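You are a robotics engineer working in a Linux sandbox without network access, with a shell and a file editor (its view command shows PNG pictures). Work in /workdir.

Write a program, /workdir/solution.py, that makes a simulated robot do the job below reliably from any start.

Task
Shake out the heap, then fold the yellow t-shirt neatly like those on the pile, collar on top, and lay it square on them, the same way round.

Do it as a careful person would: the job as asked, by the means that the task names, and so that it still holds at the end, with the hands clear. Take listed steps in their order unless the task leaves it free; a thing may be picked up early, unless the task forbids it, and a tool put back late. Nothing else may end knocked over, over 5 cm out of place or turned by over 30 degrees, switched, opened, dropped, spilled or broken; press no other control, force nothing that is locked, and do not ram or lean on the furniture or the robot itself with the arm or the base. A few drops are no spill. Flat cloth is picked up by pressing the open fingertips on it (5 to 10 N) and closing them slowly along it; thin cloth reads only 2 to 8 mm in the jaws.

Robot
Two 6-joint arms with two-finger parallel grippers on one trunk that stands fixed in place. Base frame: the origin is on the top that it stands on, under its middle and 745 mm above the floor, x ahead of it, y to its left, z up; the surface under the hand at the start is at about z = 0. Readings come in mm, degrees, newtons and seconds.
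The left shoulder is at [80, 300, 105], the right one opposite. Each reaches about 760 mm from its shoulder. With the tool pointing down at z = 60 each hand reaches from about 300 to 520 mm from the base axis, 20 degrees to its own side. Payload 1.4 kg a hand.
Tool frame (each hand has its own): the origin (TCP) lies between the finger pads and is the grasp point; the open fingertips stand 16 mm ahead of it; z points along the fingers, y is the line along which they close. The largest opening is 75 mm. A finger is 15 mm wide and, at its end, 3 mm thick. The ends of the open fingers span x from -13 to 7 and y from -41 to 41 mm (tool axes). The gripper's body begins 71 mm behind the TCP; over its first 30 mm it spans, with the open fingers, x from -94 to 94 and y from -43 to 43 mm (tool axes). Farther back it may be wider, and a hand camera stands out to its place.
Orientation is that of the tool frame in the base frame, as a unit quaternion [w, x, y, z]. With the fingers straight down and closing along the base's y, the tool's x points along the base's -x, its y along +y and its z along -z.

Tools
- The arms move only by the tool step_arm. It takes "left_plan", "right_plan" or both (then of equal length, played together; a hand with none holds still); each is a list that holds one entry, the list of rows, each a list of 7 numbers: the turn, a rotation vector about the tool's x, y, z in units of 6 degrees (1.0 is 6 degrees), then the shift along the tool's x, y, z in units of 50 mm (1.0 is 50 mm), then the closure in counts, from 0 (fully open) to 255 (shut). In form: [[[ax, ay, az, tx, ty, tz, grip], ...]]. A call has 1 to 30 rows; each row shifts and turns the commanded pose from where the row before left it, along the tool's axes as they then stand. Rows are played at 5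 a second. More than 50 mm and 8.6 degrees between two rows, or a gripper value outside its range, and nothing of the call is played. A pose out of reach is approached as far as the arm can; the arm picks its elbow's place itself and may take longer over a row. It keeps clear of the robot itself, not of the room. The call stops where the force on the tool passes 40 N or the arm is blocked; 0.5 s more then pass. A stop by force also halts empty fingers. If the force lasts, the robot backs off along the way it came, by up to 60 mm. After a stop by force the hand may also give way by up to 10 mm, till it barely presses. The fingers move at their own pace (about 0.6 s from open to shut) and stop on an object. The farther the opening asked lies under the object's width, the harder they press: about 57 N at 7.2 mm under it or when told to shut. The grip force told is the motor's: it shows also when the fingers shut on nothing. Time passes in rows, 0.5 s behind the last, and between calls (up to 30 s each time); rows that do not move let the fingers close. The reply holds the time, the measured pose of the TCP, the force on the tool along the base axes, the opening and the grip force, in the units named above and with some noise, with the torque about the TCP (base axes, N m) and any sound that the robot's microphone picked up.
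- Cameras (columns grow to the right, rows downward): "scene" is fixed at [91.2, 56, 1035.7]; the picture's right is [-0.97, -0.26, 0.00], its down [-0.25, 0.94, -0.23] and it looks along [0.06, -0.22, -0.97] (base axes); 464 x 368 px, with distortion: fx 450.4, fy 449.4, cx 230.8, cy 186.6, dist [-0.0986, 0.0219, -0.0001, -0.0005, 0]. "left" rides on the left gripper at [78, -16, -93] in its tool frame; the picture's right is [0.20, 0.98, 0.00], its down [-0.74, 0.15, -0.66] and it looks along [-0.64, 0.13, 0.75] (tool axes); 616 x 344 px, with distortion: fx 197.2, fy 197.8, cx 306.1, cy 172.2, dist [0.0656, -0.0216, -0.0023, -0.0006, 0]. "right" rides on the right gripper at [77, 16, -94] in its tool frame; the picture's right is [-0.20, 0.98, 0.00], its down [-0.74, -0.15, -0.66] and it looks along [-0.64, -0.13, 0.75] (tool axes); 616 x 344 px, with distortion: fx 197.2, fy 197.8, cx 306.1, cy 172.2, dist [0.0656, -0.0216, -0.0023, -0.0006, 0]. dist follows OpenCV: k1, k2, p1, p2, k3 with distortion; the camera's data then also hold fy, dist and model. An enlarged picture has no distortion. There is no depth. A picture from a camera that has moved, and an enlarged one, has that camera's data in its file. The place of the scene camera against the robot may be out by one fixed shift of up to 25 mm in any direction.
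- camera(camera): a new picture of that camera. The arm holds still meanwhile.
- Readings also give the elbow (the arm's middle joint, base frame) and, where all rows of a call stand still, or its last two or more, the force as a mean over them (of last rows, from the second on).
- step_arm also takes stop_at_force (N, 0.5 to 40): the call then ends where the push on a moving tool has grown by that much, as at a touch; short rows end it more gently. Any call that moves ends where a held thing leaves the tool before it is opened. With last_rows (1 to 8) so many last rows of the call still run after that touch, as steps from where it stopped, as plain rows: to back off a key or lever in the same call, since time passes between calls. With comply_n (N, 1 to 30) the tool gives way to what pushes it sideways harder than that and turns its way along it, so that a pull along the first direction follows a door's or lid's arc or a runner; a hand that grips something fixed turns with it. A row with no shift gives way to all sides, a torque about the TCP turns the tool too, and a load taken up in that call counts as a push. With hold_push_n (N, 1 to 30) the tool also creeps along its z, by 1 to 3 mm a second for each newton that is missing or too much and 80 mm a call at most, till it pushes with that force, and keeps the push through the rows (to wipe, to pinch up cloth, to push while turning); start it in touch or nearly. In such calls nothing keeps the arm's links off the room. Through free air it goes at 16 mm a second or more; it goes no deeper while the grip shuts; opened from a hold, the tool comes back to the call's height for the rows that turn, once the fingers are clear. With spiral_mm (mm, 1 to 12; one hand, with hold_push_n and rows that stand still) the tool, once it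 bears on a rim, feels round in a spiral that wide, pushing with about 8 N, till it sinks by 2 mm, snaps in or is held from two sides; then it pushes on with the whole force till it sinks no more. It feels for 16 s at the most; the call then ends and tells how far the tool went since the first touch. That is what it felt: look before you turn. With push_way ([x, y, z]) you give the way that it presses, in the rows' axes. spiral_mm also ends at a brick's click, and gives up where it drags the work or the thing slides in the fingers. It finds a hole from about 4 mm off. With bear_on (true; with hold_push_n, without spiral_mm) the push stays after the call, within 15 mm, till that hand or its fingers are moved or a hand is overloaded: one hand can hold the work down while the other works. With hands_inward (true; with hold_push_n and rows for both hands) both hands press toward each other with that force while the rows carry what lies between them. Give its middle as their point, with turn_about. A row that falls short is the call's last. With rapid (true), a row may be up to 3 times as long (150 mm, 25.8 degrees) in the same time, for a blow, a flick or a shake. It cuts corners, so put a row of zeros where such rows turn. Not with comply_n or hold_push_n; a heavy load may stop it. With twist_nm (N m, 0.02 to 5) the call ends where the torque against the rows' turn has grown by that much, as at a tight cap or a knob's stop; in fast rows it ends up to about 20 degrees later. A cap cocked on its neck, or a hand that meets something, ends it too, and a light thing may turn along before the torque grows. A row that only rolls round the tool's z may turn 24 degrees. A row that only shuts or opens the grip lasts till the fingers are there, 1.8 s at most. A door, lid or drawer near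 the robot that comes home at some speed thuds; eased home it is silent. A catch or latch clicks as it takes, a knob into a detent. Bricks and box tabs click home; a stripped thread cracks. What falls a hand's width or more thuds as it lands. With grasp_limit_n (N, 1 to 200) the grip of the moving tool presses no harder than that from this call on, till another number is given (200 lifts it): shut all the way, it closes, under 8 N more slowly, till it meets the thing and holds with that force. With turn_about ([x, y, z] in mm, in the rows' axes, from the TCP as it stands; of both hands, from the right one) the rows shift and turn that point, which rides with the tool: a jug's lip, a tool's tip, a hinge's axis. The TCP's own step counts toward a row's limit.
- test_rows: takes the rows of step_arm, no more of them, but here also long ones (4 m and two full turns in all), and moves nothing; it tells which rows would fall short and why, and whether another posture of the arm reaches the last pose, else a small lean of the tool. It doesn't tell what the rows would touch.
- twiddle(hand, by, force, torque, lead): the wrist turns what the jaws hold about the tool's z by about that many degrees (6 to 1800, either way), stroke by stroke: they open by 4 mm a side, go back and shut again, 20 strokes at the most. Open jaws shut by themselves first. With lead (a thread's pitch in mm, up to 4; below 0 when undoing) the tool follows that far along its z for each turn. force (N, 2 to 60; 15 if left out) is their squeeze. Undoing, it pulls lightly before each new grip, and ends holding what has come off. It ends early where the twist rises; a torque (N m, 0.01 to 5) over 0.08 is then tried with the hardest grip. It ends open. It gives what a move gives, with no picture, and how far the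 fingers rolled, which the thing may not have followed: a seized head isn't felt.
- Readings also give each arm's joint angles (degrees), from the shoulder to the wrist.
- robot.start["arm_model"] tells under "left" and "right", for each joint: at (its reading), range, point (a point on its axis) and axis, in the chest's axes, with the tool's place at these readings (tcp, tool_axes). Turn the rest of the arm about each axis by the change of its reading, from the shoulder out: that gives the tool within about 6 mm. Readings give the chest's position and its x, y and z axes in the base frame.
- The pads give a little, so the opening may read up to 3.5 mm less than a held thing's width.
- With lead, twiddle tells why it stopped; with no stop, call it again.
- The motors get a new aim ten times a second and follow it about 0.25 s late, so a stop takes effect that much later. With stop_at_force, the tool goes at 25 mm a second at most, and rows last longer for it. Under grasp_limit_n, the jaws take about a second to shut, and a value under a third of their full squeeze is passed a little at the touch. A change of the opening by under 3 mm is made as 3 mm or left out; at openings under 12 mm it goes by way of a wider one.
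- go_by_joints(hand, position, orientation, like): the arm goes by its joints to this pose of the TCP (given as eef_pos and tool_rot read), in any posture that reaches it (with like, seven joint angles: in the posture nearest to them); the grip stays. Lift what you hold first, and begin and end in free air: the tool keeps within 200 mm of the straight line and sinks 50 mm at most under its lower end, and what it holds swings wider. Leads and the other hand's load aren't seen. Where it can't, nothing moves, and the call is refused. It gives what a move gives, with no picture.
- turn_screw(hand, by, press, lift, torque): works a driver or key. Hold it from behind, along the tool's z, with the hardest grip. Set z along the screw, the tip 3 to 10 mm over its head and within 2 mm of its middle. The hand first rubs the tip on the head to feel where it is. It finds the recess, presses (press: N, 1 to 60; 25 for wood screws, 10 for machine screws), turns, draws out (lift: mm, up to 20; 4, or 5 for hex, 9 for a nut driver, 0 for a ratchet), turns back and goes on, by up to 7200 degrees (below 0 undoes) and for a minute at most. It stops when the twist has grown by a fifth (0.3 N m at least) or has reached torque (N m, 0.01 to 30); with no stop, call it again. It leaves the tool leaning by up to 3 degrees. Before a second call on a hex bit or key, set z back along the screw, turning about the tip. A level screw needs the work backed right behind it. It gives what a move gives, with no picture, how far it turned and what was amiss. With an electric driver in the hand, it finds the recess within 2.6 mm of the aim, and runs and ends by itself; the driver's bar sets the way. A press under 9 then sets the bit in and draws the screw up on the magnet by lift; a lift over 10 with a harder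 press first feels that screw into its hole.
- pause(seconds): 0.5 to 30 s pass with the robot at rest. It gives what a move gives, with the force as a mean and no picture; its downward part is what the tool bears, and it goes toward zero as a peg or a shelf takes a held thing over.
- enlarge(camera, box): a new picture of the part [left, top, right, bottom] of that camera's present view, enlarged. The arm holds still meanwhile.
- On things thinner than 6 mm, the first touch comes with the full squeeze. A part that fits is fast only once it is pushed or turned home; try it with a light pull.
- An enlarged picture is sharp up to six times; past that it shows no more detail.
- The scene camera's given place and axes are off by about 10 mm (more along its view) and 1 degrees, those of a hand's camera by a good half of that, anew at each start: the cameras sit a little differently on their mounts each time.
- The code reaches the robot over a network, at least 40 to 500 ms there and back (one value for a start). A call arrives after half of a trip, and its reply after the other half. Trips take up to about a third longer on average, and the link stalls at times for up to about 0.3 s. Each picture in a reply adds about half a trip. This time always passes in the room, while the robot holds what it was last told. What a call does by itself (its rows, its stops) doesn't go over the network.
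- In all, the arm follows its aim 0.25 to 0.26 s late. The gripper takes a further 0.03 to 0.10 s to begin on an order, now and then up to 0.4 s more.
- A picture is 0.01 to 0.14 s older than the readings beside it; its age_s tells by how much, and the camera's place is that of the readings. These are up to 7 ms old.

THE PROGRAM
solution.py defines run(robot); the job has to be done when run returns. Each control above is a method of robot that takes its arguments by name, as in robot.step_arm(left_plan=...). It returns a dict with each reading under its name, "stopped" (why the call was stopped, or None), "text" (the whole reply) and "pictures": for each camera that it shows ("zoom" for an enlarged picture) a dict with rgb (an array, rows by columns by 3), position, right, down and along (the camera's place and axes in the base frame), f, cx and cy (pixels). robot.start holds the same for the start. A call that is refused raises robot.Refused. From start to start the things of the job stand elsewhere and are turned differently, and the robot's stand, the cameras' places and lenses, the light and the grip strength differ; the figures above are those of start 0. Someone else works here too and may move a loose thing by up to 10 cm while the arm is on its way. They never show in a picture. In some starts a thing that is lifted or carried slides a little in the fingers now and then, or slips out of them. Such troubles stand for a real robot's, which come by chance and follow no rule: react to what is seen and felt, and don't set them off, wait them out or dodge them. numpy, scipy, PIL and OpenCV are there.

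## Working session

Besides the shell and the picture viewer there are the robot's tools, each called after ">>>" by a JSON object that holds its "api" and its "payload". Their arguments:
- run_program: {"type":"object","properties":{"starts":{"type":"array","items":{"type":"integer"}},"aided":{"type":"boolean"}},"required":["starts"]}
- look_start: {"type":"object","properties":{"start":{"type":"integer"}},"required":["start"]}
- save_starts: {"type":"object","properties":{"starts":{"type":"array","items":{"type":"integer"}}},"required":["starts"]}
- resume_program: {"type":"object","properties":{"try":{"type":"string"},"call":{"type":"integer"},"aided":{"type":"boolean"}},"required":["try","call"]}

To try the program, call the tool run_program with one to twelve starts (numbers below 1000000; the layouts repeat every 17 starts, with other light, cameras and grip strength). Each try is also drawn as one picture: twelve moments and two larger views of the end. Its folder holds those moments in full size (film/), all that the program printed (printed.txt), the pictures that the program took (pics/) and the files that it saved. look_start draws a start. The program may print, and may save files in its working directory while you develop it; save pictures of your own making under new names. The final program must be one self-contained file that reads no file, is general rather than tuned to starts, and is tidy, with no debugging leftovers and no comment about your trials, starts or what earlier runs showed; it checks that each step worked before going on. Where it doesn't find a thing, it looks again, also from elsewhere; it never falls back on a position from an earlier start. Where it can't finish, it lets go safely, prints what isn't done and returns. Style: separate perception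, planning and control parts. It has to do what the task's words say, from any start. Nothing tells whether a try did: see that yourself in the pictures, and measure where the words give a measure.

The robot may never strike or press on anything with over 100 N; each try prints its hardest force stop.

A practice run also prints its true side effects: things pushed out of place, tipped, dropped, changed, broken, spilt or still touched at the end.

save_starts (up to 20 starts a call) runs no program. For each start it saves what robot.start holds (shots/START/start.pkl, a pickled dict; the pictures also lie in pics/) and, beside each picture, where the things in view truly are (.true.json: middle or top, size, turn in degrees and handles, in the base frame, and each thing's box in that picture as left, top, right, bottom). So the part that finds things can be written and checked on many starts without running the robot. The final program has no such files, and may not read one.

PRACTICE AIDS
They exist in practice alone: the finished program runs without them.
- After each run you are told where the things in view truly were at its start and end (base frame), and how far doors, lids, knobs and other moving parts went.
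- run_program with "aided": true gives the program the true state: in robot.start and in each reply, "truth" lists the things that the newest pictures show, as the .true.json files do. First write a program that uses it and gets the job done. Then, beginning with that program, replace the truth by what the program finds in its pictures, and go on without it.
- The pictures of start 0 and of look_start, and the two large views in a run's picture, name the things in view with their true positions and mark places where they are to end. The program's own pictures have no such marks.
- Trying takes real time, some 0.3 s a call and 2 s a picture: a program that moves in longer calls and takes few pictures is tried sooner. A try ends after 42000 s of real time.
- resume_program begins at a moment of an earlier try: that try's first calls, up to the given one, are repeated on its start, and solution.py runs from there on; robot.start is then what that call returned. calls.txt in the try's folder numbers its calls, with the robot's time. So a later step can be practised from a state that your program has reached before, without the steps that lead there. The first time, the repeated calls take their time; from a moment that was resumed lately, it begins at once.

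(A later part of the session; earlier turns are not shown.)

```bash
cd /workdir; cat src/a_head.py src/i_plans.py
```

```text
"""Shake out a heaped t-shirt, fold it, and lay it on the pile of folded shirts.

Lengths are in mm and angles in degrees, in the robot's base frame.
"""
import contextlib
import itertools
import re
from typing import NamedTuple

import cv2
import numpy as np
from scipy import ndimage
from scipy.optimize import least_squares
from scipy.spatial.distance import cdist
from scipy.spatial.transform import Rotation

SIDE = {"left": 1.0, "right": -1.0}
OTHER = {"left": "right", "right": "left"}
V = {}  # DEV


class Setback(Exception):
    """A step did not have the effect that it should have had."""


class NoWay(Setback):
    """A step was not begun, because the arms cannot make it."""


class Missed(Setback):
    """The fingers came up empty, and the cloth lies as before."""


class Slipped(Setback):
    """Cloth has left the fingers that held it."""


class Untidy(Setback):
    """The cloth has not taken the shape that a fold should give it."""


class Bumped(Setback):
    """A move was stopped by force."""


def unit(v):
    v = np.asarray(v, float)
    return v / max(np.linalg.norm(v), 1e-9)


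def direction(angle):
    return np.array([np.cos(np.radians(angle)), np.sin(np.radians(angle))])


def bearing(v):
    return float(np.degrees(np.arctan2(v[1], v[0])))


def wrap(angle, period=360.0):
    return (angle + period / 2) % period - period / 2


def turned(points, angle):
    c, s = direction(angle)
    return np.asarray(points, float) @ np.array([[c, s], [-s, c]])
from c_reach import *
from g_shirt import *
# =============================================================================
# Planning: grips, and the courses along which the cloth is carried
# =============================================================================
# A move is (grip, course); a course lists the fingertips' x, y and z and how far the cloth has been turned.

CORNER_INSET, OVERHANG, STROKE_ROOM, FOLD_SPANS = 18.0, 15.0, 25.0, (135.0, 150.0, 120.0)
RELEASE_LEAN = 45.0
# Row by row as the fingers shut, the shares that are left of a grip's opening, sweep and roll.
CLOSING = np.array([(1, 1, 1), (0.85, 0.6, 0.4), (0.62, 0.35, 0.2), (0.4, 0.15, 0.05), (0.18, 0.03, 0), (0, 0.01, 0), (0, 0, 0)])
ARC = np.array([(0.08, 0.3), (0.3, 0.62), (0.5, 0.7), (0.7, 0.6), (0.92, 0.22), (1.0, 0.0)])


class Bite(NamedTuple):
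    """How far in an edge is gripped, how far the hand dips for it, and the least that its layers read in the jaws."""
    depth: float
    dip: float
    gap: float


HEM, FLANK, PACKET = Bite(26, 1.5, 1.7), Bite(22, 2.0, 1.3), Bite(35, 6.5, 4.5)
DOUBLE_HEM, DOUBLE_FLANK = Bite(34, 6.0, 2.9), Bite(30, 4.5, 2.9)


class Grip:
    """A pinch whose fingertips come down on both sides of `point` and meet there."""
    sweep, dip, roll, skid, gap = 0.0, 0.0, 0.0, 0.0, EMPTY_GAP

    def __init__(self, point, outward, opening=42.0, slack=(-45, 45)):
        self.point, self.outward, self.opening, self.slack = np.asarray(point, float), unit(outward), opening, slack

    def spins(self, hand):
        heading = bearing(self.point - foot(hand))
        return [heading + wrap(bearing(self.outward) + quarter - heading) for quarter in (90, -90)]

    def sense(self, spin):
        return np.sign(direction(spin + 90) @ self.outward)

    def choices(self, cell, hand, spin):
        sense = self.sense(spin)
        return cell.choices(hand, at_height(self.point, 0.0), spin, self.slack, [-sense * (self.dip + self.roll)],
                            stroke=(sense * self.sweep, sense * self.roll))

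    def widening(self, closed):
        """How much farther the fingers must open to pass the edge when the pinch ends in this pose."""
        return obliquity(closed[3] - bearing(self.outward) - 90) if self.sweep else 1.0

    def width(self, closed):
        return min(self.opening * self.widening(closed), OPEN)

    def closing(self, closed, more_dip=0.0):
        """The poses from where the open fingers come down to where they are shut."""
        sense, sweep = self.sense(closed[3]), self.sweep * self.widening(closed)
        cants = (self.dip + more_dip + self.roll * (1 - CLOSING[:, 2:])) / self.widening(closed)
        poses = stroked(np.tile(closed, (len(CLOSING), 1)), sense * sweep * CLOSING[:, 1:2], sense * (self.dip + self.roll - cants))
        poses[:, :2] -= self.skid * (closed[4:] @ direction(closed[3])) * direction(closed[3])
        return poses + sweep * np.radians(cants[0]) * CLOSING[:, :1] * UP


class Scoop(Grip):
    """A grip that takes all layers at an edge: one finger holds them down, the other sweeps in along the table.

    The hand dips towards the sweeping finger, and rolls farther that way as friction bends the wrist back.
    """
    roll, run_up = 6.0, 11.0

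    def __init__(self, edge, outward, bite, slack=(-36, 36)):
        super().__init__(edge - bite.depth * unit(outward), outward, bite.depth + self.run_up, slack)
        self.sweep, self.dip, self.gap = self.opening / 2, bite.dip, bite.gap


class SlantScoop(Scoop):
    """A scoop that meets its edge aslant, and so must allow for the mm that the fingertips skid for each degree of tilt."""
    run_up, skid = 17.0, 0.25


def by_hand(grips):
    return dict(zip(SIDE, sorted(grips, key=lambda grip: -grip.point[1])))


def tip_grips(cloth, skirt, askew):
    """Pairs of grips at the tips of the outline, the likeliest to be the cuffs first.

    On a heap those are the outermost sharp tips. A shirt that was held `askew`, by a cuff and the opposite corner of the
    hem, lies with its other cuff farthest ahead.
    """
    tips = cloth.tips(45)
    if len(tips) < 2:
        raise Setback("the shirt shows no tips to hold it by")
    sharp = np.array([point for point, _, _ in tips[:max(sum(share < 0.345 for _, _, share in tips), 2)]])
    wanted = sharp[[sharp[:, 1].argmax(), sharp[:, 1].argmin()]]
    if skirt:
        wanted = skirt.place(CUFF * [[1, 1], [1, -1]])
    elif askew:
        far = max((point for point, _, _ in tips), key=lambda point: point[0])
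        wanted = [far, max(wanted, key=lambda point: np.linalg.norm(point - far))]
    pairs = [pair for pair in itertools.combinations(tips, 2) if np.linalg.norm(pair[0][0] - pair[1][0]) > 120]
    pairs.sort(key=lambda pair: cdist(wanted, [pair[0][0], pair[1][0]]).min(1).sum())
    return [by_hand(Grip(point - 11 * outward, outward) for point, outward, _ in pair) for pair in pairs[:5]]


def hem_grips(cloth, frame, slack):
    """Grips at both corners of the hem; `slack` is how far the hands may turn towards and away from the flanks."""
    grips, tips = [], [tip[0] for tip in cloth.tips(25)]
    for side in (1, -1):
        corner, outward = frame.place([0, side * HALF_WIDTH]), frame.way([-1, side])
        near = [tip for tip in tips if np.linalg.norm(tip - corner) < 28]
        corner = near[0] if near else cloth.edge(corner, outward)
        down, aside = frame.way([-1, 0]), frame.way([0, side])
        flank = cloth.edge(corner - 22 * down, aside, 3.0)
        grips.append(Scoop(cloth.edge(flank - 12 * aside, down, 3.0), down, HEM, side * np.array(slack)))
    return by_hand(grips)


def fold_line_grips(cloth, frame, side, inset):
    """Grips at the hem and at the shoulder, on the line along which that side is folded."""
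    up = frame.way([1, 0])
    hem = cloth.edge(frame.place([0, side * SIDE_FOLD]), -up, 3.0)
    shoulder = cloth.edge(frame.place([407, side * (SIDE_FOLD + 10)]), up, 3.0)
    return Scoop(hem, -up, HEM._replace(depth=21)), Grip(shoulder - inset * up, frame.way([-0.35, side]))


def fold_edge_grips(cloth, frame, side, slack):
    """Grips at both ends of a side's fold; the hands may turn by `slack`."""
    outward, hem = frame.way([0, side]), frame.local(cloth.edge(frame.place([0, side * (SIDE_FOLD - 25)]), frame.way([-1, 0])))[0]
    return by_hand(Scoop(cloth.edge(frame.place([u, side * SIDE_FOLD]), outward, 5.0, 30.0), outward, DOUBLE_FLANK, (-slack, slack))
                   for u in (hem + 13, 380))


def crosswise(frame):
    return abs(frame.heading) > 45


def fold_over(grip, target, z):
    """The move that carries a grip over the line halfway to its target."""
    share, rise = ARC.T[:, :, None]
    way = target - grip.point
    return grip, np.hstack([grip.point + share * way, rise * np.linalg.norm(way) / 2 + share * z, 0 * share])


def side_fold(cloth, frame, side):
    """The moves that fold in what lies beyond one side's fold line, at the sleeve and nearest to the hem."""
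    (u, v), outward, moves = (frame.local(cloth.outline) * [1, side]).T, frame.way([0, side]), []
    for upper in (True, False):
        zone = u > CROSS_FOLD + 15 if upper else u < CROSS_FOLD - 45
        reach = v[zone].max(initial=0)
        overhang = reach - SIDE_FOLD
        if overhang > (OVERHANG if upper else OVERHANG / 2):
            tip = u[zone & (v > reach - min(40, 0.4 * overhang))]
            at = (tip.min() + tip.max()) / 2
            edge = cloth.edge(frame.place([at if upper else min(at, tip.min() + 22), side * reach]), outward)
            grip = Scoop(edge, outward, FLANK._replace(depth=np.clip(0.35 * overhang, FLANK.depth, 27)))
            held = frame.local(grip.point)
            line = min(SIDE_FOLD + 2, side * held[1] - 18) if upper else SIDE_FOLD - 6
            ahead = (10 if crosswise(frame) else -8) * upper
            moves.append(fold_over(grip, frame.place([held[0] + ahead, 2 * side * line - held[1]]), 13.0))
    return moves


def flanks(cloth, frame, u):
    """The v of both edges of a shirt whose sides are folded in."""
    edges = frame.local([cloth.edge(frame.place([u, side * SIDE_FOLD]), frame.way([0, side])) for side in (1, -1)])
    return np.clip(abs(edges[:, 1]), SIDE_FOLD - 12, SIDE_FOLD + 12) * [1, -1]


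def end_grip(frame, edge, bite, slack):
    """A grip on one side of the folded shirt's lower end; the hand may turn by `slack` to make room for the other."""
    return Scoop(edge, frame.way([-1, 0]), bite, np.sign(frame.local(edge)[1]) * np.array([27, -slack]))


def flank_grip(cloth, frame, side):
    """A grip near the hem that sweeps in aslant over the folded flank."""
    edge = cloth.edge(frame.place([22, side * SIDE_FOLD]), frame.way([0, side]), 4.0, 30.0)
    return SlantScoop(edge, frame.way([-1, side]), DOUBLE_FLANK, side * np.array([9, -18]))


def cross_folds(cloth, frame):
    """Pairs of moves that lay the hem over to the shoulders and draw it taut, the best for the shirt's heading first."""
    places = flanks(cloth, frame, 35.0) - [CORNER_INSET, -CORNER_INSET]
    at_hem = [end_grip(frame, cloth.edge(frame.place([0, v]), frame.way([-1, 0])), DOUBLE_HEM, 63) for v in places]
    options = [(at_hem, 3.0), ([flank_grip(cloth, frame, side) for side in (1, -1)], 8.0)]
    nearer = [5.0 * crosswise(frame), 0.0]
    for grips, spread in options[::-1 if crosswise(frame) else 1]:
        held = frame.local([grip.point for grip in grips])
        half = np.ptp(held[:, 1]) / 2 + spread
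        yield [fold_over(grip, frame.place([FOLDED_HEM - u, side * half]) - nearer, 17.0)
               for grip, u, side in zip(grips, held[:, 0], (1, -1))]


def stacking(cloth, frame, pile, span):
    """The moves that lift the folded shirt by its fold and lay it on the pile, its other face up."""
    middle, places = flanks(cloth, frame, CROSS_FOLD + 45).mean(), (span / 2, -span / 2)
    fold = frame.local([cloth.edge(frame.place([CROSS_FOLD, middle + v]), frame.way([-1, 0])) for v in places])[:, 0].mean()
    held, turn = fold + PACKET.depth, wrap(pile.heading + 180 - frame.heading)
    drop, end = LENGTH - held, held + (CROSS_FOLD - fold) / 2 - 9
    lift = [(*frame.place([held + ahead, middle]), z, 0) for ahead, z in ((8, 35), (55, 125), (80, PILE_TOP + drop + 12))]
    lay = [(*pile.place([end + ahead, 0]), PILE_TOP + z, turn)
           for ahead, z in ((drop + 30, drop + 12), (drop + 26, drop - 38), (0.63 * drop, 0.52 * drop), (50, 50), (0, 18))]
    course = np.vstack([lift, np.linspace(lift[-1], lay[0], 5)[1:-1], lay])
    return [(end_grip(frame, frame.place([fold, middle + v]), PACKET, 45),
             course + [(*turned([0, v], frame.heading + angle), 0, 0) for angle in course[:, 3]]) for v in places]


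def sequence(*stages):
    return {hand: [stage[hand] for stage in stages] for hand in stages[0]}


def pinches(cell, now, grips):
    """For each way round of the hands, the poses in which they can make their grips, as (cost, poses), cheapest first."""
    ways = [[(hand, grip.choices(cell, hand, spin)) for spin in grip.spins(hand)] for hand, grip in grips.items()]
    return [cell.matches(dict(choices), now) for choices in itertools.product(*ways)]


def approach(cell, now, poses, height=135.0):
    """Legs that bring the hands to a little above these poses."""
    for rise in (60, 40):
        up = cell.rows({**now, **poses}, {hand: [p + rise * UP] for hand, p in poses.items()}, (), 80, 20)
        legs = up and cell.route(now, {hand: up[hand][-1] for hand in poses}, height)
        if legs:
            return legs
    raise NoWay(f"no clear path for the {' and '.join(poses)} hand")


def along_course(hand, closed, end, course):
    """Poses along a course, changing evenly from the one at the pinch to the one at its end."""
    travel = np.cumsum(np.linalg.norm(np.diff(np.vstack([closed[:3], course[:, :3]]), axis=0), axis=1))
    total, poses = course[-1, 3], []
    for (*point, turn), share in zip(course[:-1], travel / travel[-1]):
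        heading = bearing(point[:2] - foot(hand))
        spin = (1 - share) * (closed[3] + turn) + share * (end[3] + turn - total)
        lean = (1 - share) * turned(closed[4:], turn) + share * turned(end[4:], turn - total)
        poses.append([*point, np.clip(spin, heading - 104, heading + 104), *lean])
    return np.vstack([on_tips(poses), end])


def leaving(held, way, opening):
    """The poses of a hand that has opened towards one side, has stroked on that way, and has risen."""
    closing = tool_axes(held)[:, 1]
    ahead = np.r_[np.sign(closing[:2] @ way) * closing[:2], np.zeros(4)]
    return held + opening * (np.c_[[0.5, 0.96, 1.08]] * ahead + abs(closing[2]) / 2 * UP) + np.c_[[1.0, 1.5, 46.0]] * UP


def landings(cell, hand, grip, closed, course):
    """The choices of poses in which to let go at the end of a course: the mirror image of the pinch is best."""
    *tip, turn = course[-1]
    back = unit(grip.point - course[0, :2])
    sense, skew = grip.sense(closed[3]), round(2 * wrap(closed[3] - bearing(back) - 90, 180))
    lean = closed[4:] + (RELEASE_LEAN - closed[4:] @ back) * back
    return cell.choices(hand, np.array(tip), closed[3] + turn - skew, (min(skew, 0) - 27, max(skew, 0) + 27),
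                        sense * np.array([48, 34, 18, 0, -18, -36]), turned(lean, turn), (-sense * STROKE_ROOM, 0.0))


def carries(cell, now, moves, pace):
    """Ways to make one move, or two at once, best first, as (grips, poses at the pinch, paths, courses) by hand."""
    options = []
    for hands in itertools.permutations(SIDE, len(moves)):
        grips, courses = (dict(zip(hands, part)) for part in zip(*moves))
        for found in pinches(cell, now, grips):
            for cost, closed in found[:21:20]:
                choices = {hand: landings(cell, hand, grips[hand], closed[hand], courses[hand]) for hand in hands}
                options += [(cost + more, grips, courses, closed, end) for more, end in cell.matches(choices, now)[:1]]
    for cost, grips, courses, closed, end in sorted(options, key=lambda option: option[0])[:4]:
        keys = {hand: along_course(hand, closed[hand], end[hand], courses[hand]) for hand in grips}
        paths = cell.rows({**now, **closed}, keys, [-1], pace, 15)
        cell.last_cost = cost  # DEV
        if paths:
            yield grips, closed, paths, courses


# =============================================================================
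# Planning: holding the shirt up and laying it out
# =============================================================================

HANG_HEIGHT = 455.0


class Lay(NamedTuple):
    """How cloth that hangs `length` from the hands is laid out; y and slant count towards the pile's side."""
    length: float
    x: float
    y: float
    stroke: float
    slant: float = 0.0
    shakes: int = 0
    sweep: float = 50.0
    pace: float = 55.0
    widest: float = 0.0
    slope: float = 0.0


BY_CUFFS = Lay(280, 220, 20, stroke=120, shakes=2, pace=70, widest=490)
BY_HEM = Lay(400, 175, 0, stroke=170, slant=5.0)
BY_FOLD_LINE = Lay(228, 243, 8, stroke=150, sweep=180)
BY_FOLD = Lay(200, 248, 10, stroke=170, sweep=190)


def holding(hand, xy, z, spin, under_shelf):
    """A pose for holding cloth: the higher and farther out it is, the more the tool leans."""
    heading, radius = bearing(xy - foot(hand)), np.linalg.norm(xy - foot(hand))
    lean = np.interp(z, [0, 140, 330, 460], [np.interp(radius, [160, 280, 520, 650], [-12, 16, 16, 45]), 45, 85, 100])
    if under_shelf:
        heading = np.interp(z, [200, 400], [heading, SIDE[hand] * np.interp(xy[1] * SIDE[hand], [-50, 120], [-15, 20])])
    roll = np.interp(z, [100, 350], [100, 70 if under_shelf else 103])
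    return on_tips([*xy, z, heading + np.clip(spin - heading, -roll, roll), *(lean * direction(heading))])


class Hang:
    """Both hands holding the cloth, their fingertips `span` apart."""

    def __init__(self, cell, span, spins):
        self.cell, self.span, self.spins = cell, span, spins

    def pair(self, middle, z, turn=0.0, slope=0.0):
        return {hand: holding(hand, middle + side * self.span / 2 * direction(90 + turn), z - side * slope * self.span / 2,
                              self.spins[hand] + turn, side != self.cell.open_side) for hand, side in SIDE.items()}

    def aside(self, widest=0.0):
        """The y of the hands' middle that keeps them from under the shelf."""
        return self.cell.open_side * max(widest / 2 - 118, self.span / 2 - 110)

    def aloft(self, x, z, widest=0.0):
        return self.pair([x, self.aside(widest)], z)

    def laying(self, now, lay):
        """Paths that shake the cloth, lower its edge to the table, and lay it out by drawing the hands back."""
        side = self.cell.open_side
        shaking = [self.aloft(575, z) for z in (max(lay.length, 370), 460) * lay.shakes]
        for more, inward in ((0, 0), (15, 0), (15, 15), (30, 15), (50, 25), (80, 35)):
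            x, stages = lay.x + more, []
            for ahead, z in ((620, max(lay.length + 35, 400)), (620, lay.length + 14), (620 - lay.sweep, lay.length - 18),
                             (min(x + 200, 770 - lay.sweep - 0.85 * lay.length), 158), (x + 55, 42), (x, 4)):
                slope = lay.slope * min((z - 4) / lay.length, 1) * (z < 400)
                y = lay.y - inward + (ahead - x) * np.tan(np.radians(lay.slant)) + slope * lay.length
                y = max(y, side * self.aside()) if z > 295 else y
                stages.append(self.pair([ahead, side * y], z, side * lay.slant, side * slope))
            paths = self.cell.rows(now, sequence(*shaking, *stages), (), [120] * len(shaking) + [25, 40, 35] + [lay.pace] * 3, 24)
            if paths:
                return paths
        raise Setback("no way to lay the shirt down")


def draping(cell, now, hand):
    """A path that draws cloth which hangs from one hand across the middle of the table, towards that hand's side."""
    side = SIDE[hand]
    for top in (300, 220, 150):
        keys = [holding(hand, np.array([x, y * side]), z, now[hand][3], side != cell.open_side)
                for x, y, z in ((400, 60, top), (360, -110, top), (340, 120, 130), (340, 250, 6))]
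        paths = cell.rows(now, {hand: keys}, (), 60, 20)
        if paths:
            return paths
    raise NoWay("no way to lay the shirt down")


def lifts(cell, now, grips, widest):
    """Ways to hold the cloth up by two grips, best first, as (grips, poses at the pinch, paths, hang)."""
    between = grips["left"].point - grips["right"].point
    middle, turn = grips["left"].point - between / 2, wrap(90 - bearing(between))
    options = []
    for found in pinches(cell, now, grips):
        ranked = []
        for cost, closed in found:
            spins = {hand: np.clip(closed[hand][3] + turn, -35 * side - 85, -35 * side + 85) for hand, side in SIDE.items()}
            ranked.append((cost + sum(((spins[hand] - closed[hand][3] - turn) / 60)**2 for hand in SIDE), closed, spins))
        options += sorted(ranked, key=lambda option: option[0])[:25:8]
    for _, closed, spins in sorted(options, key=lambda option: option[0])[:8]:
        hang = Hang(cell, max(np.linalg.norm(between) + (-15 if widest else 10), 180), spins)
        raised = {hand: p + 55 * UP for hand, p in closed.items()}
        for x, z in ((480, 255), (410, 145)):
            places = np.linspace([*middle, 55, -turn], [x, middle[1] / 2, z, -turn / 3], 2 + int(abs(turn) / 40))[1:]
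            stages = [hang.pair(place[:2], *place[2:]) for place in places]
            paths = cell.rows(closed, sequence(raised, *stages, hang.aloft(535, 330), hang.aloft(565, HANG_HEIGHT, widest)),
                              (), 85, 22)
            if paths:
                yield grips, closed, paths, hang


# =============================================================================
# Planning: poses for looking and for being seen
# =============================================================================

PILE_RADIUS = 150.0


def park_pose(hand):
    return pose([450.0, 310.0 * SIDE[hand]], 120.0, 0.0, 68.0)


def showing_pose(cell, hand, tip, lean_bearing, camera, other):
    """A pose that shows the fingertips to the camera past the gripper's body, or None."""
    heading = bearing(tip[:2] - foot(hand))
    grid = np.array([(heading + spin, heading + way, size) for spin in range(-90, 91, 30) for way in range(-160, 161, 20)
                     for size in range(30, 81, 8)])
    poses = on_tips(np.c_[np.tile(tip, (len(grid), 1)), grid[:, 0], (grid[:, 2] * direction(grid[:, 1])).T])
    sight = np.einsum("nij,i->nj", tool_axes(poses), unit(camera - tip))
    clear = np.degrees(np.arccos(-sight[:, 2])) > np.where(sight[:, 0] < -0.2, 62, 50)
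    lowest = (cell.obstacle(hand, poses)[0][:, 3:8, 2] - BALL_RADII[3:8]).min(1)
    fine = clear & (lowest > tip[2] + 25) & (cell.strain(hand, poses, other) < 0.5)
    fine &= cell.strain(hand, poses - 65 * UP, other) < 0.5
    cost = grid[:, 2] / 20 + abs(grid[:, 1] - heading - lean_bearing) / 50 + abs(grid[:, 0] - heading) / 120
    return poses[fine][cost[fine].argmin()] if fine.any() else None


def camera_angles(cell, hand, poses, points):
    """For each pose, the lines from the hand's camera to the points, and how far down and aside they lie in its view."""
    sights = points - cell.obstacle(hand, poses)[0][:, None, CAMERA_BALL]
    x, y, z = np.moveaxis(sights @ tool_axes(poses), -1, 0)
    return sights, np.degrees(np.arctan2(0.2 * SIDE[hand] * y - x, z)), np.degrees(np.arctan2(abs(y), np.hypot(x, z)))


def viewing_poses(cell, hand, point, radius, other):
    """Poses in which the hand's camera has a circle in view beyond the fingertips, the steepest view first."""
    heading = bearing(point - foot(hand))
    grid = np.reshape(np.meshgrid(range(-150, 101, 50), range(-150, 151, 50), (170, 230, 290, 350), range(-90, 91, 45),
                                  range(0, 61, 15), range(-30, 31, 15)), (6, -1)).T
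    poses = np.c_[point + turned(grid[:, :2], heading), grid[:, 2], heading + grid[:, 3], turned(grid[:, 4:], heading)]
    poses = poses[cell.strain(hand, poses, other) < 0.2]
    sights, down, aside = camera_angles(cell, hand, poses, at_height(point + radius * direction(np.arange(0, 360, 45)).T, PILE_TOP))
    beyond = np.maximum.reduce([2 * (2 - down), down - 42, aside - 44, 0 * down]).max(1)
    middle = sights.mean(1)
    return poses[np.argsort(np.hypot(*middle[:, :2].T) / -middle[:, 2] + beyond / 8)][:30:3]


def survey_poses(cell, hand, now, points, outward, count):
    """A tour of poses, as unlike as can be, from which the hand's camera looks down on a corner of the shirt's edge."""
    poses = np.random.default_rng(0).uniform([130, -220, 80, -105, -45, -45], [570, 360, 190, 105, 45, 45], (8000, 6))
    poses[:, 1] *= SIDE[hand]
    poses[:, 3] += np.degrees(np.arctan2(*(poses[:, :2] - foot(hand)).T[::-1]))
    poses = poses[cell.strain(hand, poses, cell.obstacle(OTHER[hand], now[OTHER[hand]])) == 0]
    sights, down, aside = camera_angles(cell, hand, poses, points)
    shown = (down > 2) & (down < np.where(aside > 28, 75, 35)) & (aside < 52)
    shown &= np.linalg.norm(sights, axis=-1) < -2.2 * sights[..., 2]
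    worth = np.linalg.eigvalsh(np.einsum("np,pi,pj->nij", shown, outward[:, :2], outward[:, :2])) @ [1.0, 0.1]
    poses = poses[np.argsort(-worth)[:np.clip((worth > 12).sum(), 60, 300)]]
    angles = joint_angles(hand, poses[:, :3], tool_axes(poses))[0]
    apart, chosen, tour = cdist(angles, angles), [0], [0]
    while len(chosen) < count:
        chosen.append(apart[chosen].min(0).argmax())
    while len(tour) < count:
        tour.append(min(set(chosen) - set(tour), key=apart[tour[-1]].item))
    return poses[tour]


# =============================================================================
# Planning: sliding the pile
# =============================================================================

BOARD = np.array([270.0, 220.0])


def pile_places(cloth, pile):
    """Places beside the folded shirt to which the pile could be slid, best first."""
    side = np.sign(pile.place(FOLDED_MIDDLE)[1] - cloth.centre[1])
    heading = pile.heading - np.clip(wrap(pile.heading + 4, 180), -24, 24)
    corners = FOLDED_MIDDLE + BOARD / 2 * [[1, 1], [1, -1], [-1, 1], [-1, -1]]
    for turn, ahead, room in itertools.product((0, 15, -15), (0, 30, -30), (15, 50)):
        x = 390 + 25 * direction(heading)[0] + ahead
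        breadth = abs(Frame([x, 0], heading + turn, FOLDED_MIDDLE).place(corners)[:, 1]).max()
        yield Frame([x, side * ((cloth.outline[:, 1] * side).max() + breadth + room)], heading + turn, FOLDED_MIDDLE)


def slide_corner(start, goal):
    """Where the pile's middle turns on its way round the front of the arm's foot."""
    ends = [frame.place(FOLDED_MIDDLE) for frame in (start, goal)]
    outer = max(ends, key=lambda point: abs(point[1]))
    return np.array([np.clip(290.0, outer[0], max(ends[0][0], ends[1][0])), outer[1]])


def sliding(cell, hand, start, goal, z):
    """Poses that press on the pile's middle and take it from one frame to another."""
    first, corner, last = start.place(FOLDED_MIDDLE), slide_corner(start, goal), goal.place(FOLDED_MIDDLE)
    travel = np.r_[0, np.cumsum(np.linalg.norm(np.diff([first, corner, last], axis=0), axis=1) + 1e-6)]
    shares = np.linspace(0, 1, 2 + int(travel[-1] / 45))
    points = resample(np.array([first, corner, last]), np.interp(shares * travel[-1], travel, range(3)))
    turn, options = wrap(goal.heading - start.heading), []
    for spin in bearing(points.mean(0) - foot(hand)) + np.arange(-60, 61, 30):
        found = [cell.choices(hand, np.array([*point, z]), spin + (share - 0.5) * turn) for point, share in zip(points, shares)]
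        if all(len(poses) for poses, _ in found):
            options.append((sum(costs[0] for _, costs in found), np.array([poses[0, 0] for poses, _ in found])))
    if not options:
        raise NoWay("no way to slide the pile")
    keys = min(options, key=lambda option: option[0])[1]
    rows = np.r_[0, np.cumsum(spacing({hand: keys}, 22.0, 6.0) + 1e-6)]
    ticks = np.r_[0.0, 0.08, 0.16, 0.28, 0.5, np.linspace(min(1, rows[-1]), rows[-1], 1 + int(rows[-1]))]
    return resample(keys, np.interp(ticks, rows, range(len(keys))))
```

```bash
cd /workdir; cat src/h_moves.py src/g_shirt.py; cat src/dev.py; cat solution.py
```

```text
from f_station import *
# =============================================================================
# Control: handling the cloth and the pile
# =============================================================================

PILE_PRESS, STUCK = 22.0, 14.0


def stiffness(hand, point):
    """How many newtons the fingertips press for each mm that they are aimed below the table."""
    return np.interp(np.linalg.norm(point[:2] - foot(hand)), [170, 260, 350, 450, 560], [4.5, 2.8, 2.4, 1.8, 1.0])


class Handler:
    """Pinches cloth, and hangs, lays and carries it; slides the pile."""

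    def __init__(self, station):
        self.station, self.arms, self.cell = station, station.arms, station.cell
        self.alarmed = False

    def press(self, poses, force, opening=None):
        """Sets the fingertips down at these poses, pressing with about that force."""
        arms, stiff = self.arms, {hand: stiffness(hand, p) for hand, p in poses.items()}
        paths = {hand: np.vstack([arms.now[hand], (arms.now[hand] + p) / 2, p + np.c_[[14, 5, 2 - force / stiff[hand]]] * UP])
                 for hand, p in poses.items()}
        for _ in range(4):
            with contextlib.suppress(Bumped):
                arms.play(paths, opening)
            amiss = {hand: force - arms.force(hand)[2] for hand in poses}
            paths = {hand: arms.now[hand] - np.c_[[0, min(0.8 * lack / stiff[hand], 6)]] * UP
                     for hand, lack in amiss.items() if not -5 < lack < 3.5}
            if not paths:
                return

    def hover(self, poses, opening, height=135.0):
        """Brings the hands over these poses."""
        for paths in approach(self.cell, self.arms.now, poses, height):
            self.arms.play(paths, opening)

    def lag(self, hand, grip):
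        """How far the fingertips trail their aim in the direction of the grip's sweep, as a shift that would make up for it."""
        aim = self.arms.now[hand]
        inward = -grip.sense(aim[3]) * direction(aim[3] + 90)
        return (tips_of(aim) - tips_of(self.arms.measured(hand)))[:2] @ inward, np.r_[inward, np.zeros(4)]

    def shut(self, grips, paths, opening):
        """Shuts the fingers along the paths; where the sweeping one sticks to the table, it is eased until it slides."""
        arms, scoops = self.arms, [hand for hand in paths if grips[hand].sweep]
        paths = {hand: path - path[0] + arms.now[hand] for hand, path in paths.items()}
        before = {hand: self.lag(hand, grips[hand])[0] for hand in scoops}
        arms.play({hand: path[:3] for hand, path in paths.items()}, {hand: opening[hand] * CLOSING[1:3, 0] for hand in paths})
        for _ in range(3):
            easing = {}
            for hand in scoops:
                lag, inward = self.lag(hand, grips[hand])
                short = lag - before[hand] - (arms.now[hand] - paths[hand][2]) @ inward
                self.station.robot.note('mid', hand, round(before[hand], 1), round(lag, 1), 'short', round(short, 1), arms.force(hand), arms.gap(hand))  # DEV
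                if short > STUCK:
                    rise = 0.35 * max(arms.force(hand)[2], 6) / stiffness(hand, arms.now[hand])
                    easing[hand] = arms.now[hand] + np.c_[[0, 0.7, 1]] * rise * UP + np.c_[[0, 0, 0.4]] * short * inward
            if not easing:
                break
            arms.play(easing)
        fade = np.linspace(1, [0, 0, 0.5, 0, 0, 0], len(CLOSING) - 2)
        arms.play({hand: path[2:] + fade * (arms.now[hand] - path[2]) for hand, path in paths.items()},
                  {hand: opening[hand] * CLOSING[3:, 0] for hand in paths})

    def pinch(self, grips, closed):
        """Closes the fingers along the table; a hand that gets too few layers tries once more, farther in."""
        arms, hands = self.arms, list(grips)
        paths = {hand: grip.closing(closed[hand]) for hand, grip in grips.items()}
        opening = {hand: grip.width(closed[hand]) for hand, grip in grips.items()}
        middle = np.mean([grip.point for grip in grips.values()], 0)
        for force in (11.0, 13.0):
            landing = {hand: paths[hand][0] for hand in hands}
            if force > 11:
                arms.grip({hand: max(arms.gap(hand), 12.0) for hand in hands})
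                self.station.rise(hands, 25.0)
                self.hover(landing, opening, 0.0)
            self.press(landing, force)
            with contextlib.suppress(Bumped):
                self.shut(grips, {hand: paths[hand] for hand in hands}, opening)
            for hand in hands:
                grip, lag = grips[hand], self.lag(hand, grips[hand])[0]
                self.station.robot.note('pinched', hand, type(grip).__name__, round(grip.opening), 'lag', round(lag, 1), 'gap', arms.gap(hand), tips_of(arms.measured(hand)) - np.r_[grip.point, 0])  # DEV
                inward = 4 * unit(middle - grip.point) - 5 * grip.outward
                more_dip = np.clip((12 - lag) / 4, -2.5, 2.5) * (grip.dip > 0)
                paths[hand] = grip.closing(closed[hand] + np.r_[inward, np.zeros(4)], more_dip)
                opening[hand] += 12.0
            hands = [hand for hand in hands if not arms.holds(hand) or arms.gap(hand) < grips[hand].gap]
            if not hands:
                return
        if any(not arms.holds(hand) or arms.gap(hand) < 0.6 * grips[hand].gap for hand in hands):
            self.let_go({hand: grip.outward for hand, grip in grips.items()})
            raise Missed("the fingers did not catch the cloth")

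    def take(self, ways, cloth):
        """Makes the pinch of the first of these ways that the hands can get to, and gives that way."""
        for way in ways:
            grips, closed = way[:2]
            try:
                self.hover({hand: grip.closing(closed[hand])[0] for hand, grip in grips.items()},
                           {hand: grip.width(closed[hand]) for hand, grip in grips.items()})
            except NoWay:
                continue
            self.alarmed = not self.alarmed and cloth.has_left(TableMap([self.station.scene()]))
            if self.alarmed:
                raise Missed("the shirt has been moved")
            self.station.robot.note('take', closed, {h: p[-1] for h, p in way[2].items()})  # DEV
            self.pinch(grips, closed)
            self.station.robot.probe('pinched', closed)  # DEV
            return way
        raise NoWay("the hands cannot get to the cloth")

    def let_go(self, ways):
        """Opens the fingers so that only the one on the given side moves, strokes the cloth down that way, and lifts them."""
        arms = self.arms
        slipped = [arms.gap(hand) for hand in ways]  # DEV
        self.station.robot.probe('held', ways, True)  # DEV
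        for opening in (48, 34, 20, 8):
            keys = {hand: leaving(arms.now[hand], way, opening) for hand, way in ways.items()}
            opened = {hand: np.linspace(arms.now[hand], poses[0], 4) for hand, poses in keys.items()}
            paths = self.cell.rows({**arms.now, **{hand: poses[0] for hand, poses in keys.items()}},
                                   {hand: poses[1:] for hand, poses in keys.items()}, (), 22.0, 20.0)
            if paths and self.cell.worst_strain(arms.now, opened) < 1.3:
                break
        arms.play(opened, {hand: max(opening, 30) * np.array([0.4, 0.75, 1.0]) + arms.gap(hand) for hand in ways})
        self.station.robot.note('opened', opening, slipped)  # DEV
        self.station.robot.probe('opened', ways)  # DEV
        if paths:
            arms.play(paths)
        else:
            self.station.rise(ways)

    def put_down(self):
        """Lowers what the hands may still hold, and lets go of it."""
        arms = self.arms
        hands = list(filter(arms.holds, SIDE))
        if not hands:
            return
        with contextlib.suppress(NoWay, Slipped):
            if len(hands) == 1 and arms.now[hands[0]][2] > 150:
                self.station.park([OTHER[hands[0]]])
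                arms.play(draping(self.cell, arms.now, hands[0]))
        with contextlib.suppress(Slipped):
            self.station.rise(hands, min(PILE_TOP + 50 - min(arms.now[hand][2] for hand in hands), -1.0))
        arms.grip({hand: 40.0 for hand in hands})
        self.station.rise(hands)

    def carry(self, options, cloth, pace=40.0):
        """Makes the first set of simultaneous moves that can be made; if the cloth slips, it is taken back to where it lay."""
        grips, _, paths, courses = self.take((way for moves in options for way in carries(self.cell, self.arms.now, moves, pace)), cloth)
        try:
            if self.station.robot.stage == '5' and V.get('stop'):  # DEV
                top = np.flatnonzero(sum(path[:, 2] for path in paths.values()) > 440)[-2]  # DEV
                self.arms.play({hand: path[:top] for hand, path in paths.items()})  # DEV
                self.station.robot.probe('top', paths)  # DEV
                paths = {hand: path[top - 1:] for hand, path in paths.items()}  # DEV
            self.arms.play(paths)
        except (Slipped, Bumped) as trouble:
            with contextlib.suppress(Slipped, Bumped):
                self.arms.play(self.arms.way_back)
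            self.let_go({hand: grip.outward for hand, grip in grips.items()})
            raise Missed(trouble)
        self.let_go({hand: unit(course[-1, :2] - course[-2, :2]) for hand, course in courses.items()})

    def stretch(self, hang, widest):
        """Draws the raised hands apart until the cloth is taut."""
        hang.span = widest
        self.arms.move(sequence(hang.aloft(565, HANG_HEIGHT)), pace=10, stop_at_force=7)
        left, right = (tips_of(self.arms.measured(hand)) for hand in SIDE)
        hang.span = np.linalg.norm(left - right) - 12

    def shake_out(self, pairs, cloth, lay):
        """Holds the cloth up by the first pair of grips that can be made, shakes it and lays it out."""
        ways = (way for grips in pairs for way in lifts(self.cell, self.arms.now, grips, lay.widest))
        _, _, paths, hang = self.take(ways, cloth)
        try:
            self.arms.play(paths)
            if lay.widest:
                self.stretch(hang, lay.widest)
            self.station.robot.note('span', hang.span)  # DEV
            self.arms.play(hang.laying(self.arms.now, lay))
        except Slipped:
            self.put_down()
            raise
        self.let_go({hand: direction(lay.stroke * side) for hand, side in SIDE.items()})

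    def slide(self, hand, path):
        """Presses the open fingers on the pile and takes it along the path, making up for the arm's give."""
        arms = self.arms
        self.hover({hand: path[0]}, {hand: OPEN}, 190.0)
        arms.play({hand: np.linspace(arms.now[hand], path[0], 4)})
        arms.play({hand: np.vstack([np.tile(path[0], (7, 1)), path])}, hold_push_n=PILE_PRESS)
        for _ in range(2):
            lag = path[-1, :2] - arms.measured(hand)[:2]
            if np.linalg.norm(lag) > 10:
                self.push_by(hand, lag)
        self.push_by(hand, arms.measured(hand)[:2] - arms.now[hand][:2])
        self.station.rise([hand], 65.0)
        arms.settle(hand)

    def push_by(self, hand, shift):
        shares = np.linspace(0, 1, 2 + int(np.linalg.norm(shift) / 15))[:, None]
        self.arms.play({hand: self.arms.now[hand] + shares * np.r_[shift, np.zeros(4)]}, hold_push_n=PILE_PRESS)
from b_sight import *
# =============================================================================
# Perception: the shirt's shape
# =============================================================================
# Points of a shirt are (u, v): u runs from the hem to the collar, v across from the middle.

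LENGTH, HALF_WIDTH = 437.0, 159.0
HALF_OUTLINE = np.array([(0, HALF_WIDTH), (257, HALF_WIDTH), (255, 201), (333, 243), (392, 139), (426, 61), (LENGTH, 50),
                         (426, 28), (423, 0)])
FLOWER, CUFF, EDGE_HEIGHT = np.array([290.0, 0.0]), np.array([300.0, 240.0]), 3.0
# The sides are folded in a little farther than on the pile, since they spread while the shirt is turned over.
SIDE_FOLD, CROSS_FOLD, FOLDED_HEM, PILE_TOP = 86.0, 210.0, 398.0, 50.0
FOLDED_MIDDLE, FOLDED_SIZE = np.array([(CROSS_FOLD + LENGTH) / 2, 0.0]), np.array([LENGTH - CROSS_FOLD, 188.0])


class Frame:
    """A place and a heading on the table."""

    def __init__(self, point, heading, local=(0.0, 0.0)):
        self.origin, self.heading = point - turned(local, heading), float(heading)

    def place(self, points):
        return self.origin + turned(points, self.heading)

    def local(self, points):
        return turned(np.asarray(points) - self.origin, -self.heading)

    def way(self, local):
        return unit(turned(local, self.heading))


def pattern(sides=(), start=0.0, end=LENGTH, line=SIDE_FOLD):
    """Points round a shirt whose `sides` (1, -1) are folded in, and of which u = `start` to `end` is left."""
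    mask = np.zeros((500, 460), np.uint8)
    cv2.fillPoly(mask, [(np.vstack([HALF_OUTLINE, HALF_OUTLINE[::-1] * [1, -1]]) + [10, 250]).astype(np.int32)], 1)
    mask[:, :int(start) + 10] = mask[:, int(end) + 11:] = 0
    for side in sides:
        mask[(np.arange(500) - 250) * side > line] = 0
    return cv2.findContours(mask, cv2.RETR_EXTERNAL, cv2.CHAIN_APPROX_NONE)[0][0][::8, 0] - [10.0, 250.0]


FOLDED = pattern((1, -1), CROSS_FOLD)
PILED = FOLDED_MIDDLE + 0.96 * (pattern((1, -1), CROSS_FOLD, line=FOLDED_SIZE[1] / 2) - FOLDED_MIDDLE)
SKIRT = pattern()[pattern()[:, 0] < 220]


def match(patch, points, guess, shift=80, turn=25, pivot=None):
    """The frame near `guess` that lays a pattern's points on the outline, and the share of them that lie on it."""
    middle = points.mean(0) if pivot is None else pivot
    steps = np.arange(-shift, shift + 1, 10.0)
    places = guess.place(middle) + np.stack(np.meshgrid(steps, steps), -1).reshape(-1, 2)
    trials = []
    for heading in guess.heading + np.arange(-turn, turn + 1, 5.0):
        laid = places[:, None] + turned(points - middle, heading)
        score = np.where(lookup(patch.seen, laid), np.exp(-(lookup(patch.inside, laid) / 12)**2), 0.5).mean(1)
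        trials.append((score.max(), *places[score.argmax()], heading))

    def misses(values):
        cells = Frame(values[:2], values[2], middle).place(shown) - MAP_ORIGIN
        return ndimage.map_coordinates(patch.inside, cells.T, float, order=1, mode="nearest")

    values = np.array(max(trials)[1:])
    shown = points[lookup(patch.seen, Frame(values[:2], values[2], middle).place(points))]
    if len(shown) < len(points) / 4:
        return guess, 0.0
    values = least_squares(misses, values, loss="cauchy", f_scale=6.0, x_scale=[3.0, 3.0, 1.0]).x
    return Frame(values[:2], wrap(values[2]), middle), float((abs(misses(values)) < 10).mean())


def find_skirt(cloth, guess):
    """The frame of a shirt whose hem and lower flanks lie flat, or None."""
    for guess, shift, turn in ((guess, 40, 10), (Frame(cloth.centre, 0.0, SKIRT.mean(0)), 180, 180)):
        frame, fit = match(cloth, SKIRT, guess, shift, turn)
        if fit > 0.7 and lookup(cloth.inside, frame.place(SKIRT.mean(0))) > 40:
            return frame
    return None


def without_corner(points, side):
    return points[(points[:, 0] > 180) | (points[:, 1] * side < 0)]


def has_corner(cloth, frame, side):
    """Whether the hem's corner on that side lies spread out."""
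    return lookup(cloth.inside, frame.place([(22, side * (HALF_WIDTH - 27)), (80, side * (HALF_WIDTH - 21))])).min() > 0


def flat_edge(cloth, frame):
    """Points on the outline of the shirt's lower part, which lies flat, and the outward directions there."""
    outline = ndimage.gaussian_filter1d(cloth.outline, 2, axis=0, mode="wrap")
    (u, v), chosen = frame.local(outline).T, ndimage.minimum_filter1d(lookup(cloth.seen, outline), 20, mode="wrap")
    hem, flank = (abs(u) < 15) & (abs(v) < HALF_WIDTH - 15), (abs(abs(v) - HALF_WIDTH) < 12) & (u > 15) & (u < 160)
    chosen = np.flatnonzero(chosen & (hem | flank))[::6]
    outward = turned(np.where(hem[:, None], [-1, 0], np.sign(v)[:, None] * [0, 1]), frame.heading)
    return at_height(outline[chosen], EDGE_HEIGHT), at_height(outward[chosen], 0.0)


def patch_in(view, colour, z):
    """The area and the middle of the patch of that colour, taken to lie at height z."""
    try:
        top = Cloth([TableMap([view], z)], colour)
    except Setback:
        return 0.0, None
    return top.area, top.centre


def folded_frame(top, guess=None):
    """The frame of a folded shirt that lies face up, by its outline and its print or a guess, and how well it fits."""
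    if top.flower is not None:
        return match(top, PILED, Frame(top.flower, 0.0, FLOWER), 10, 180, FLOWER)
    if guess is None:
        raise Setback("the print of the folded shirt does not show")
    return match(top, PILED, Frame(top.centre, guess.heading, FOLDED_MIDDLE), 20, 30)


def margins(top, pile):
    """By how much a shirt reaches beyond the pile's fold, first flank, collar and second flank."""
    low, high = np.percentile(pile.local(top.outline), [2, 98], axis=0) - np.percentile(PILED, [2, 98], axis=0)
    return np.r_[-low, high]
import os,time,json,pickle,sys,traceback
import numpy as np
np.set_printoptions(precision=1,suppress=True,linewidth=220)
def start_no():
    import re
    return int(re.search(r'start(\d+)',os.getcwd()).group(1))
class Log:
    """wraps robot: logs every call to log.txt"""
    def __init__(s,robot):
        s._r=robot; s.start=robot.start; s.Refused=robot.Refused; s.t0=time.time(); s.n=0; s.f=open('log.txt','w'); s.truth=robot.start.get('truth'); s.recs=open('recs.pkl','wb')
    def note(s,*a):
        print('#',*a,file=s.f,flush=True)
    def keep(s,*a):
        with open('keep.pkl','ab') as f: pickle.dump((s.n,)+a,f)
    def show(s,name,rgb,marks=(),lines=()):
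        import cv2
        name=name or s.name
        im=np.ascontiguousarray(rgb[120:,420:1380][::-1,::-1,::-1]); cv2.imwrite(f'map_{s.n:03d}_{name}.png',im)
        with open('maps.pkl','ab') as f: pickle.dump((f'map_{s.n:03d}_{name}.png',marks,lines,s.truth),f)
    probing=False; name='x'; stage='0'
    def trace(s): s.note(traceback.format_exc())
    def job(s,J):
        import b_sight
        s.scene_probe=lambda name: s.show('p'+s.stage,b_sight.TableMap([J.station.scene()]).rgb); dry(J)
    def things(s): return things(s)
    def close_ups(s,J,name='above'):
        import cv2,j_job as j
        c=J.pile.place(j.FOLDED_MIDDLE); h=J.pile_hand
        try:
            v=J.station.view_from_above(h,c,125.); s.keep('view',name,v)
            cv2.imwrite(f'probe_6_{name}.jpg',v.rgb[...,::-1]); name=='above' and J.station.stand_clear(h)
        except j.Setback: pass
    def probe(s,name,hands,scene=False):
        if not s.probing or s.stage=='1': return
        import cv2
        for h in hands:
            im=s.camera(camera=h)['pictures'][h]['rgb']; cv2.imwrite(f'probe_{s.stage}_{name}_{h}.jpg',im[...,::-1])
        if scene: s.scene_probe(name)
    def __getattr__(s,name):
        fn=getattr(s._r,name)
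        def call(**kw):
            r=fn(**kw); s.n+=1
            o=f"{s.n} {name} real={time.time()-s.t0:.0f} t={r.get('time_s')} "+' '.join(f'{k}={len(v[0]) if k.endswith("plan") else v}' for k,v in kw.items())
            for h in ('left','right'):
                if h+'_plan' in kw and h+'_eef_pos' in r:
                    o+=f" | {h[0]} {np.round(r[h+'_eef_pos'],1).tolist()} F={np.round(r[h+'_contact_force']).astype(int).tolist()} gap={r[h+'_finger_gap']}"
            if r.get('stopped'): o+=' STOP '+r['stopped'][:90]
            ex=[l for l in r['text'].split('\n') if not l.startswith(('left_','right_','left joints','right joints','hardest','stops so','chest','time_s','taken','stopped')) and 'times' not in l]
            if ex: o+=' TEXT '+'; '.join(ex)
            if r.get('truth') and r.get('pictures'):
                s.truth=r['truth']
                for t in r['truth']:
                    if 'yellow' in t['name']: o+=f" TRUE own={np.array(t['own_corners']).astype(int).tolist()} neck={np.array(t['neck']).astype(int).tolist()} open={t['lies_open']} top={t['top_z']}"
            print(o,file=s.f,flush=True)
            pickle.dump((s.n,name,kw,{k:v for k,v in r.items() if k!='pictures'}),s.recs); s.recs.flush()
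            return r
        return call
    def shirt(s):
        return [t for t in s.truth if 'yellow' in t['name']][0]
def guarded(fn):
    def run(robot):
        r=Log(robot)
        try: fn(r)
        except Exception: r.note(traceback.format_exc())
        print(' '*2500)
    return run
def stream(f):
    f=open(f,'rb'); o=[]
    while True:
        try:o.append(pickle.load(f))
        except EOFError: return o
def dry(J):
    """in a dry run, the looks give a made-up shirt near the expected place"""
    if 'tmp' not in os.getcwd(): return
    sys.path.insert(0,'/workdir/tmp'); import lm,j_job as j
    rng=np.random.default_rng(start_no()); g=lm.side_of(start_no())
    t=[t for t in J.station.robot.start['truth'] if 'pink' in t['name']] or [dict(centre=[55,583],yaw=-104)]; home=j.Frame(np.array(t[0]['centre'][:2]),t[0]['yaw']+90,j.FOLDED_MIDDLE)
    def jog(F,k=1): return j.Frame(F.place([200,0])+rng.normal(0,8*k,2),F.heading+rng.normal(0,2.5*k),[200,0])
    def locate(points,guess,*a):
        name=J.station.robot.name; J.shape=points
        J.station.park(); J.frame=jog(guess,.2 if a else 1); J.cloth=lm.synth(j.pattern(end=295) if points is j.SKIRT else points if np.ptp(points[:,0])<350 else j.pattern([k for k in (1,-1) if (points[:,1]*k).max()<120]),J.frame,g>0 and name=='hem'); J.station.robot.note('located',name); J.fit=.95; return .95
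    def see_top(place):
        abs(place[1])<380 and J.station.stand_clear(J.pile_hand); (abs(place[1])>380 or start_no()%2) and J.station.view_from_above(J.pile_hand,place); return lm.synth(j.FOLDED,jog(J.pile) if J.pile else home,True)
    J.station.robot.scene_probe=lambda n:0; j.match=lambda c,p,guess,*a:(jog(guess),.9); j.find_skirt=lambda c,f:f
    J.locate=locate; J.see_top=see_top; j.Cloth.has_left=lambda *a:False; j.Calibration.add_survey=lambda *a:0
    import f_station; j.patch_in=f_station.patch_in=lambda v,*a:(2e4*(v.position[1]*g>0),home.place(j.FOLDED_MIDDLE))
def things(robot):
    return [(t['name'][7:10],*t['centre'][:2],t.get('yaw',t.get('top_z'))) for t in robot.truth or []]
import sys; sys.path.insert(0,'/workdir/src')
import j_job
from dev import *
@guarded
def run(robot):
    s=start_no()
    j_job.V.update(hangs=6,slope=0.17*(s%17 in (3,6,9,16)))
    j_job.run(robot)
```

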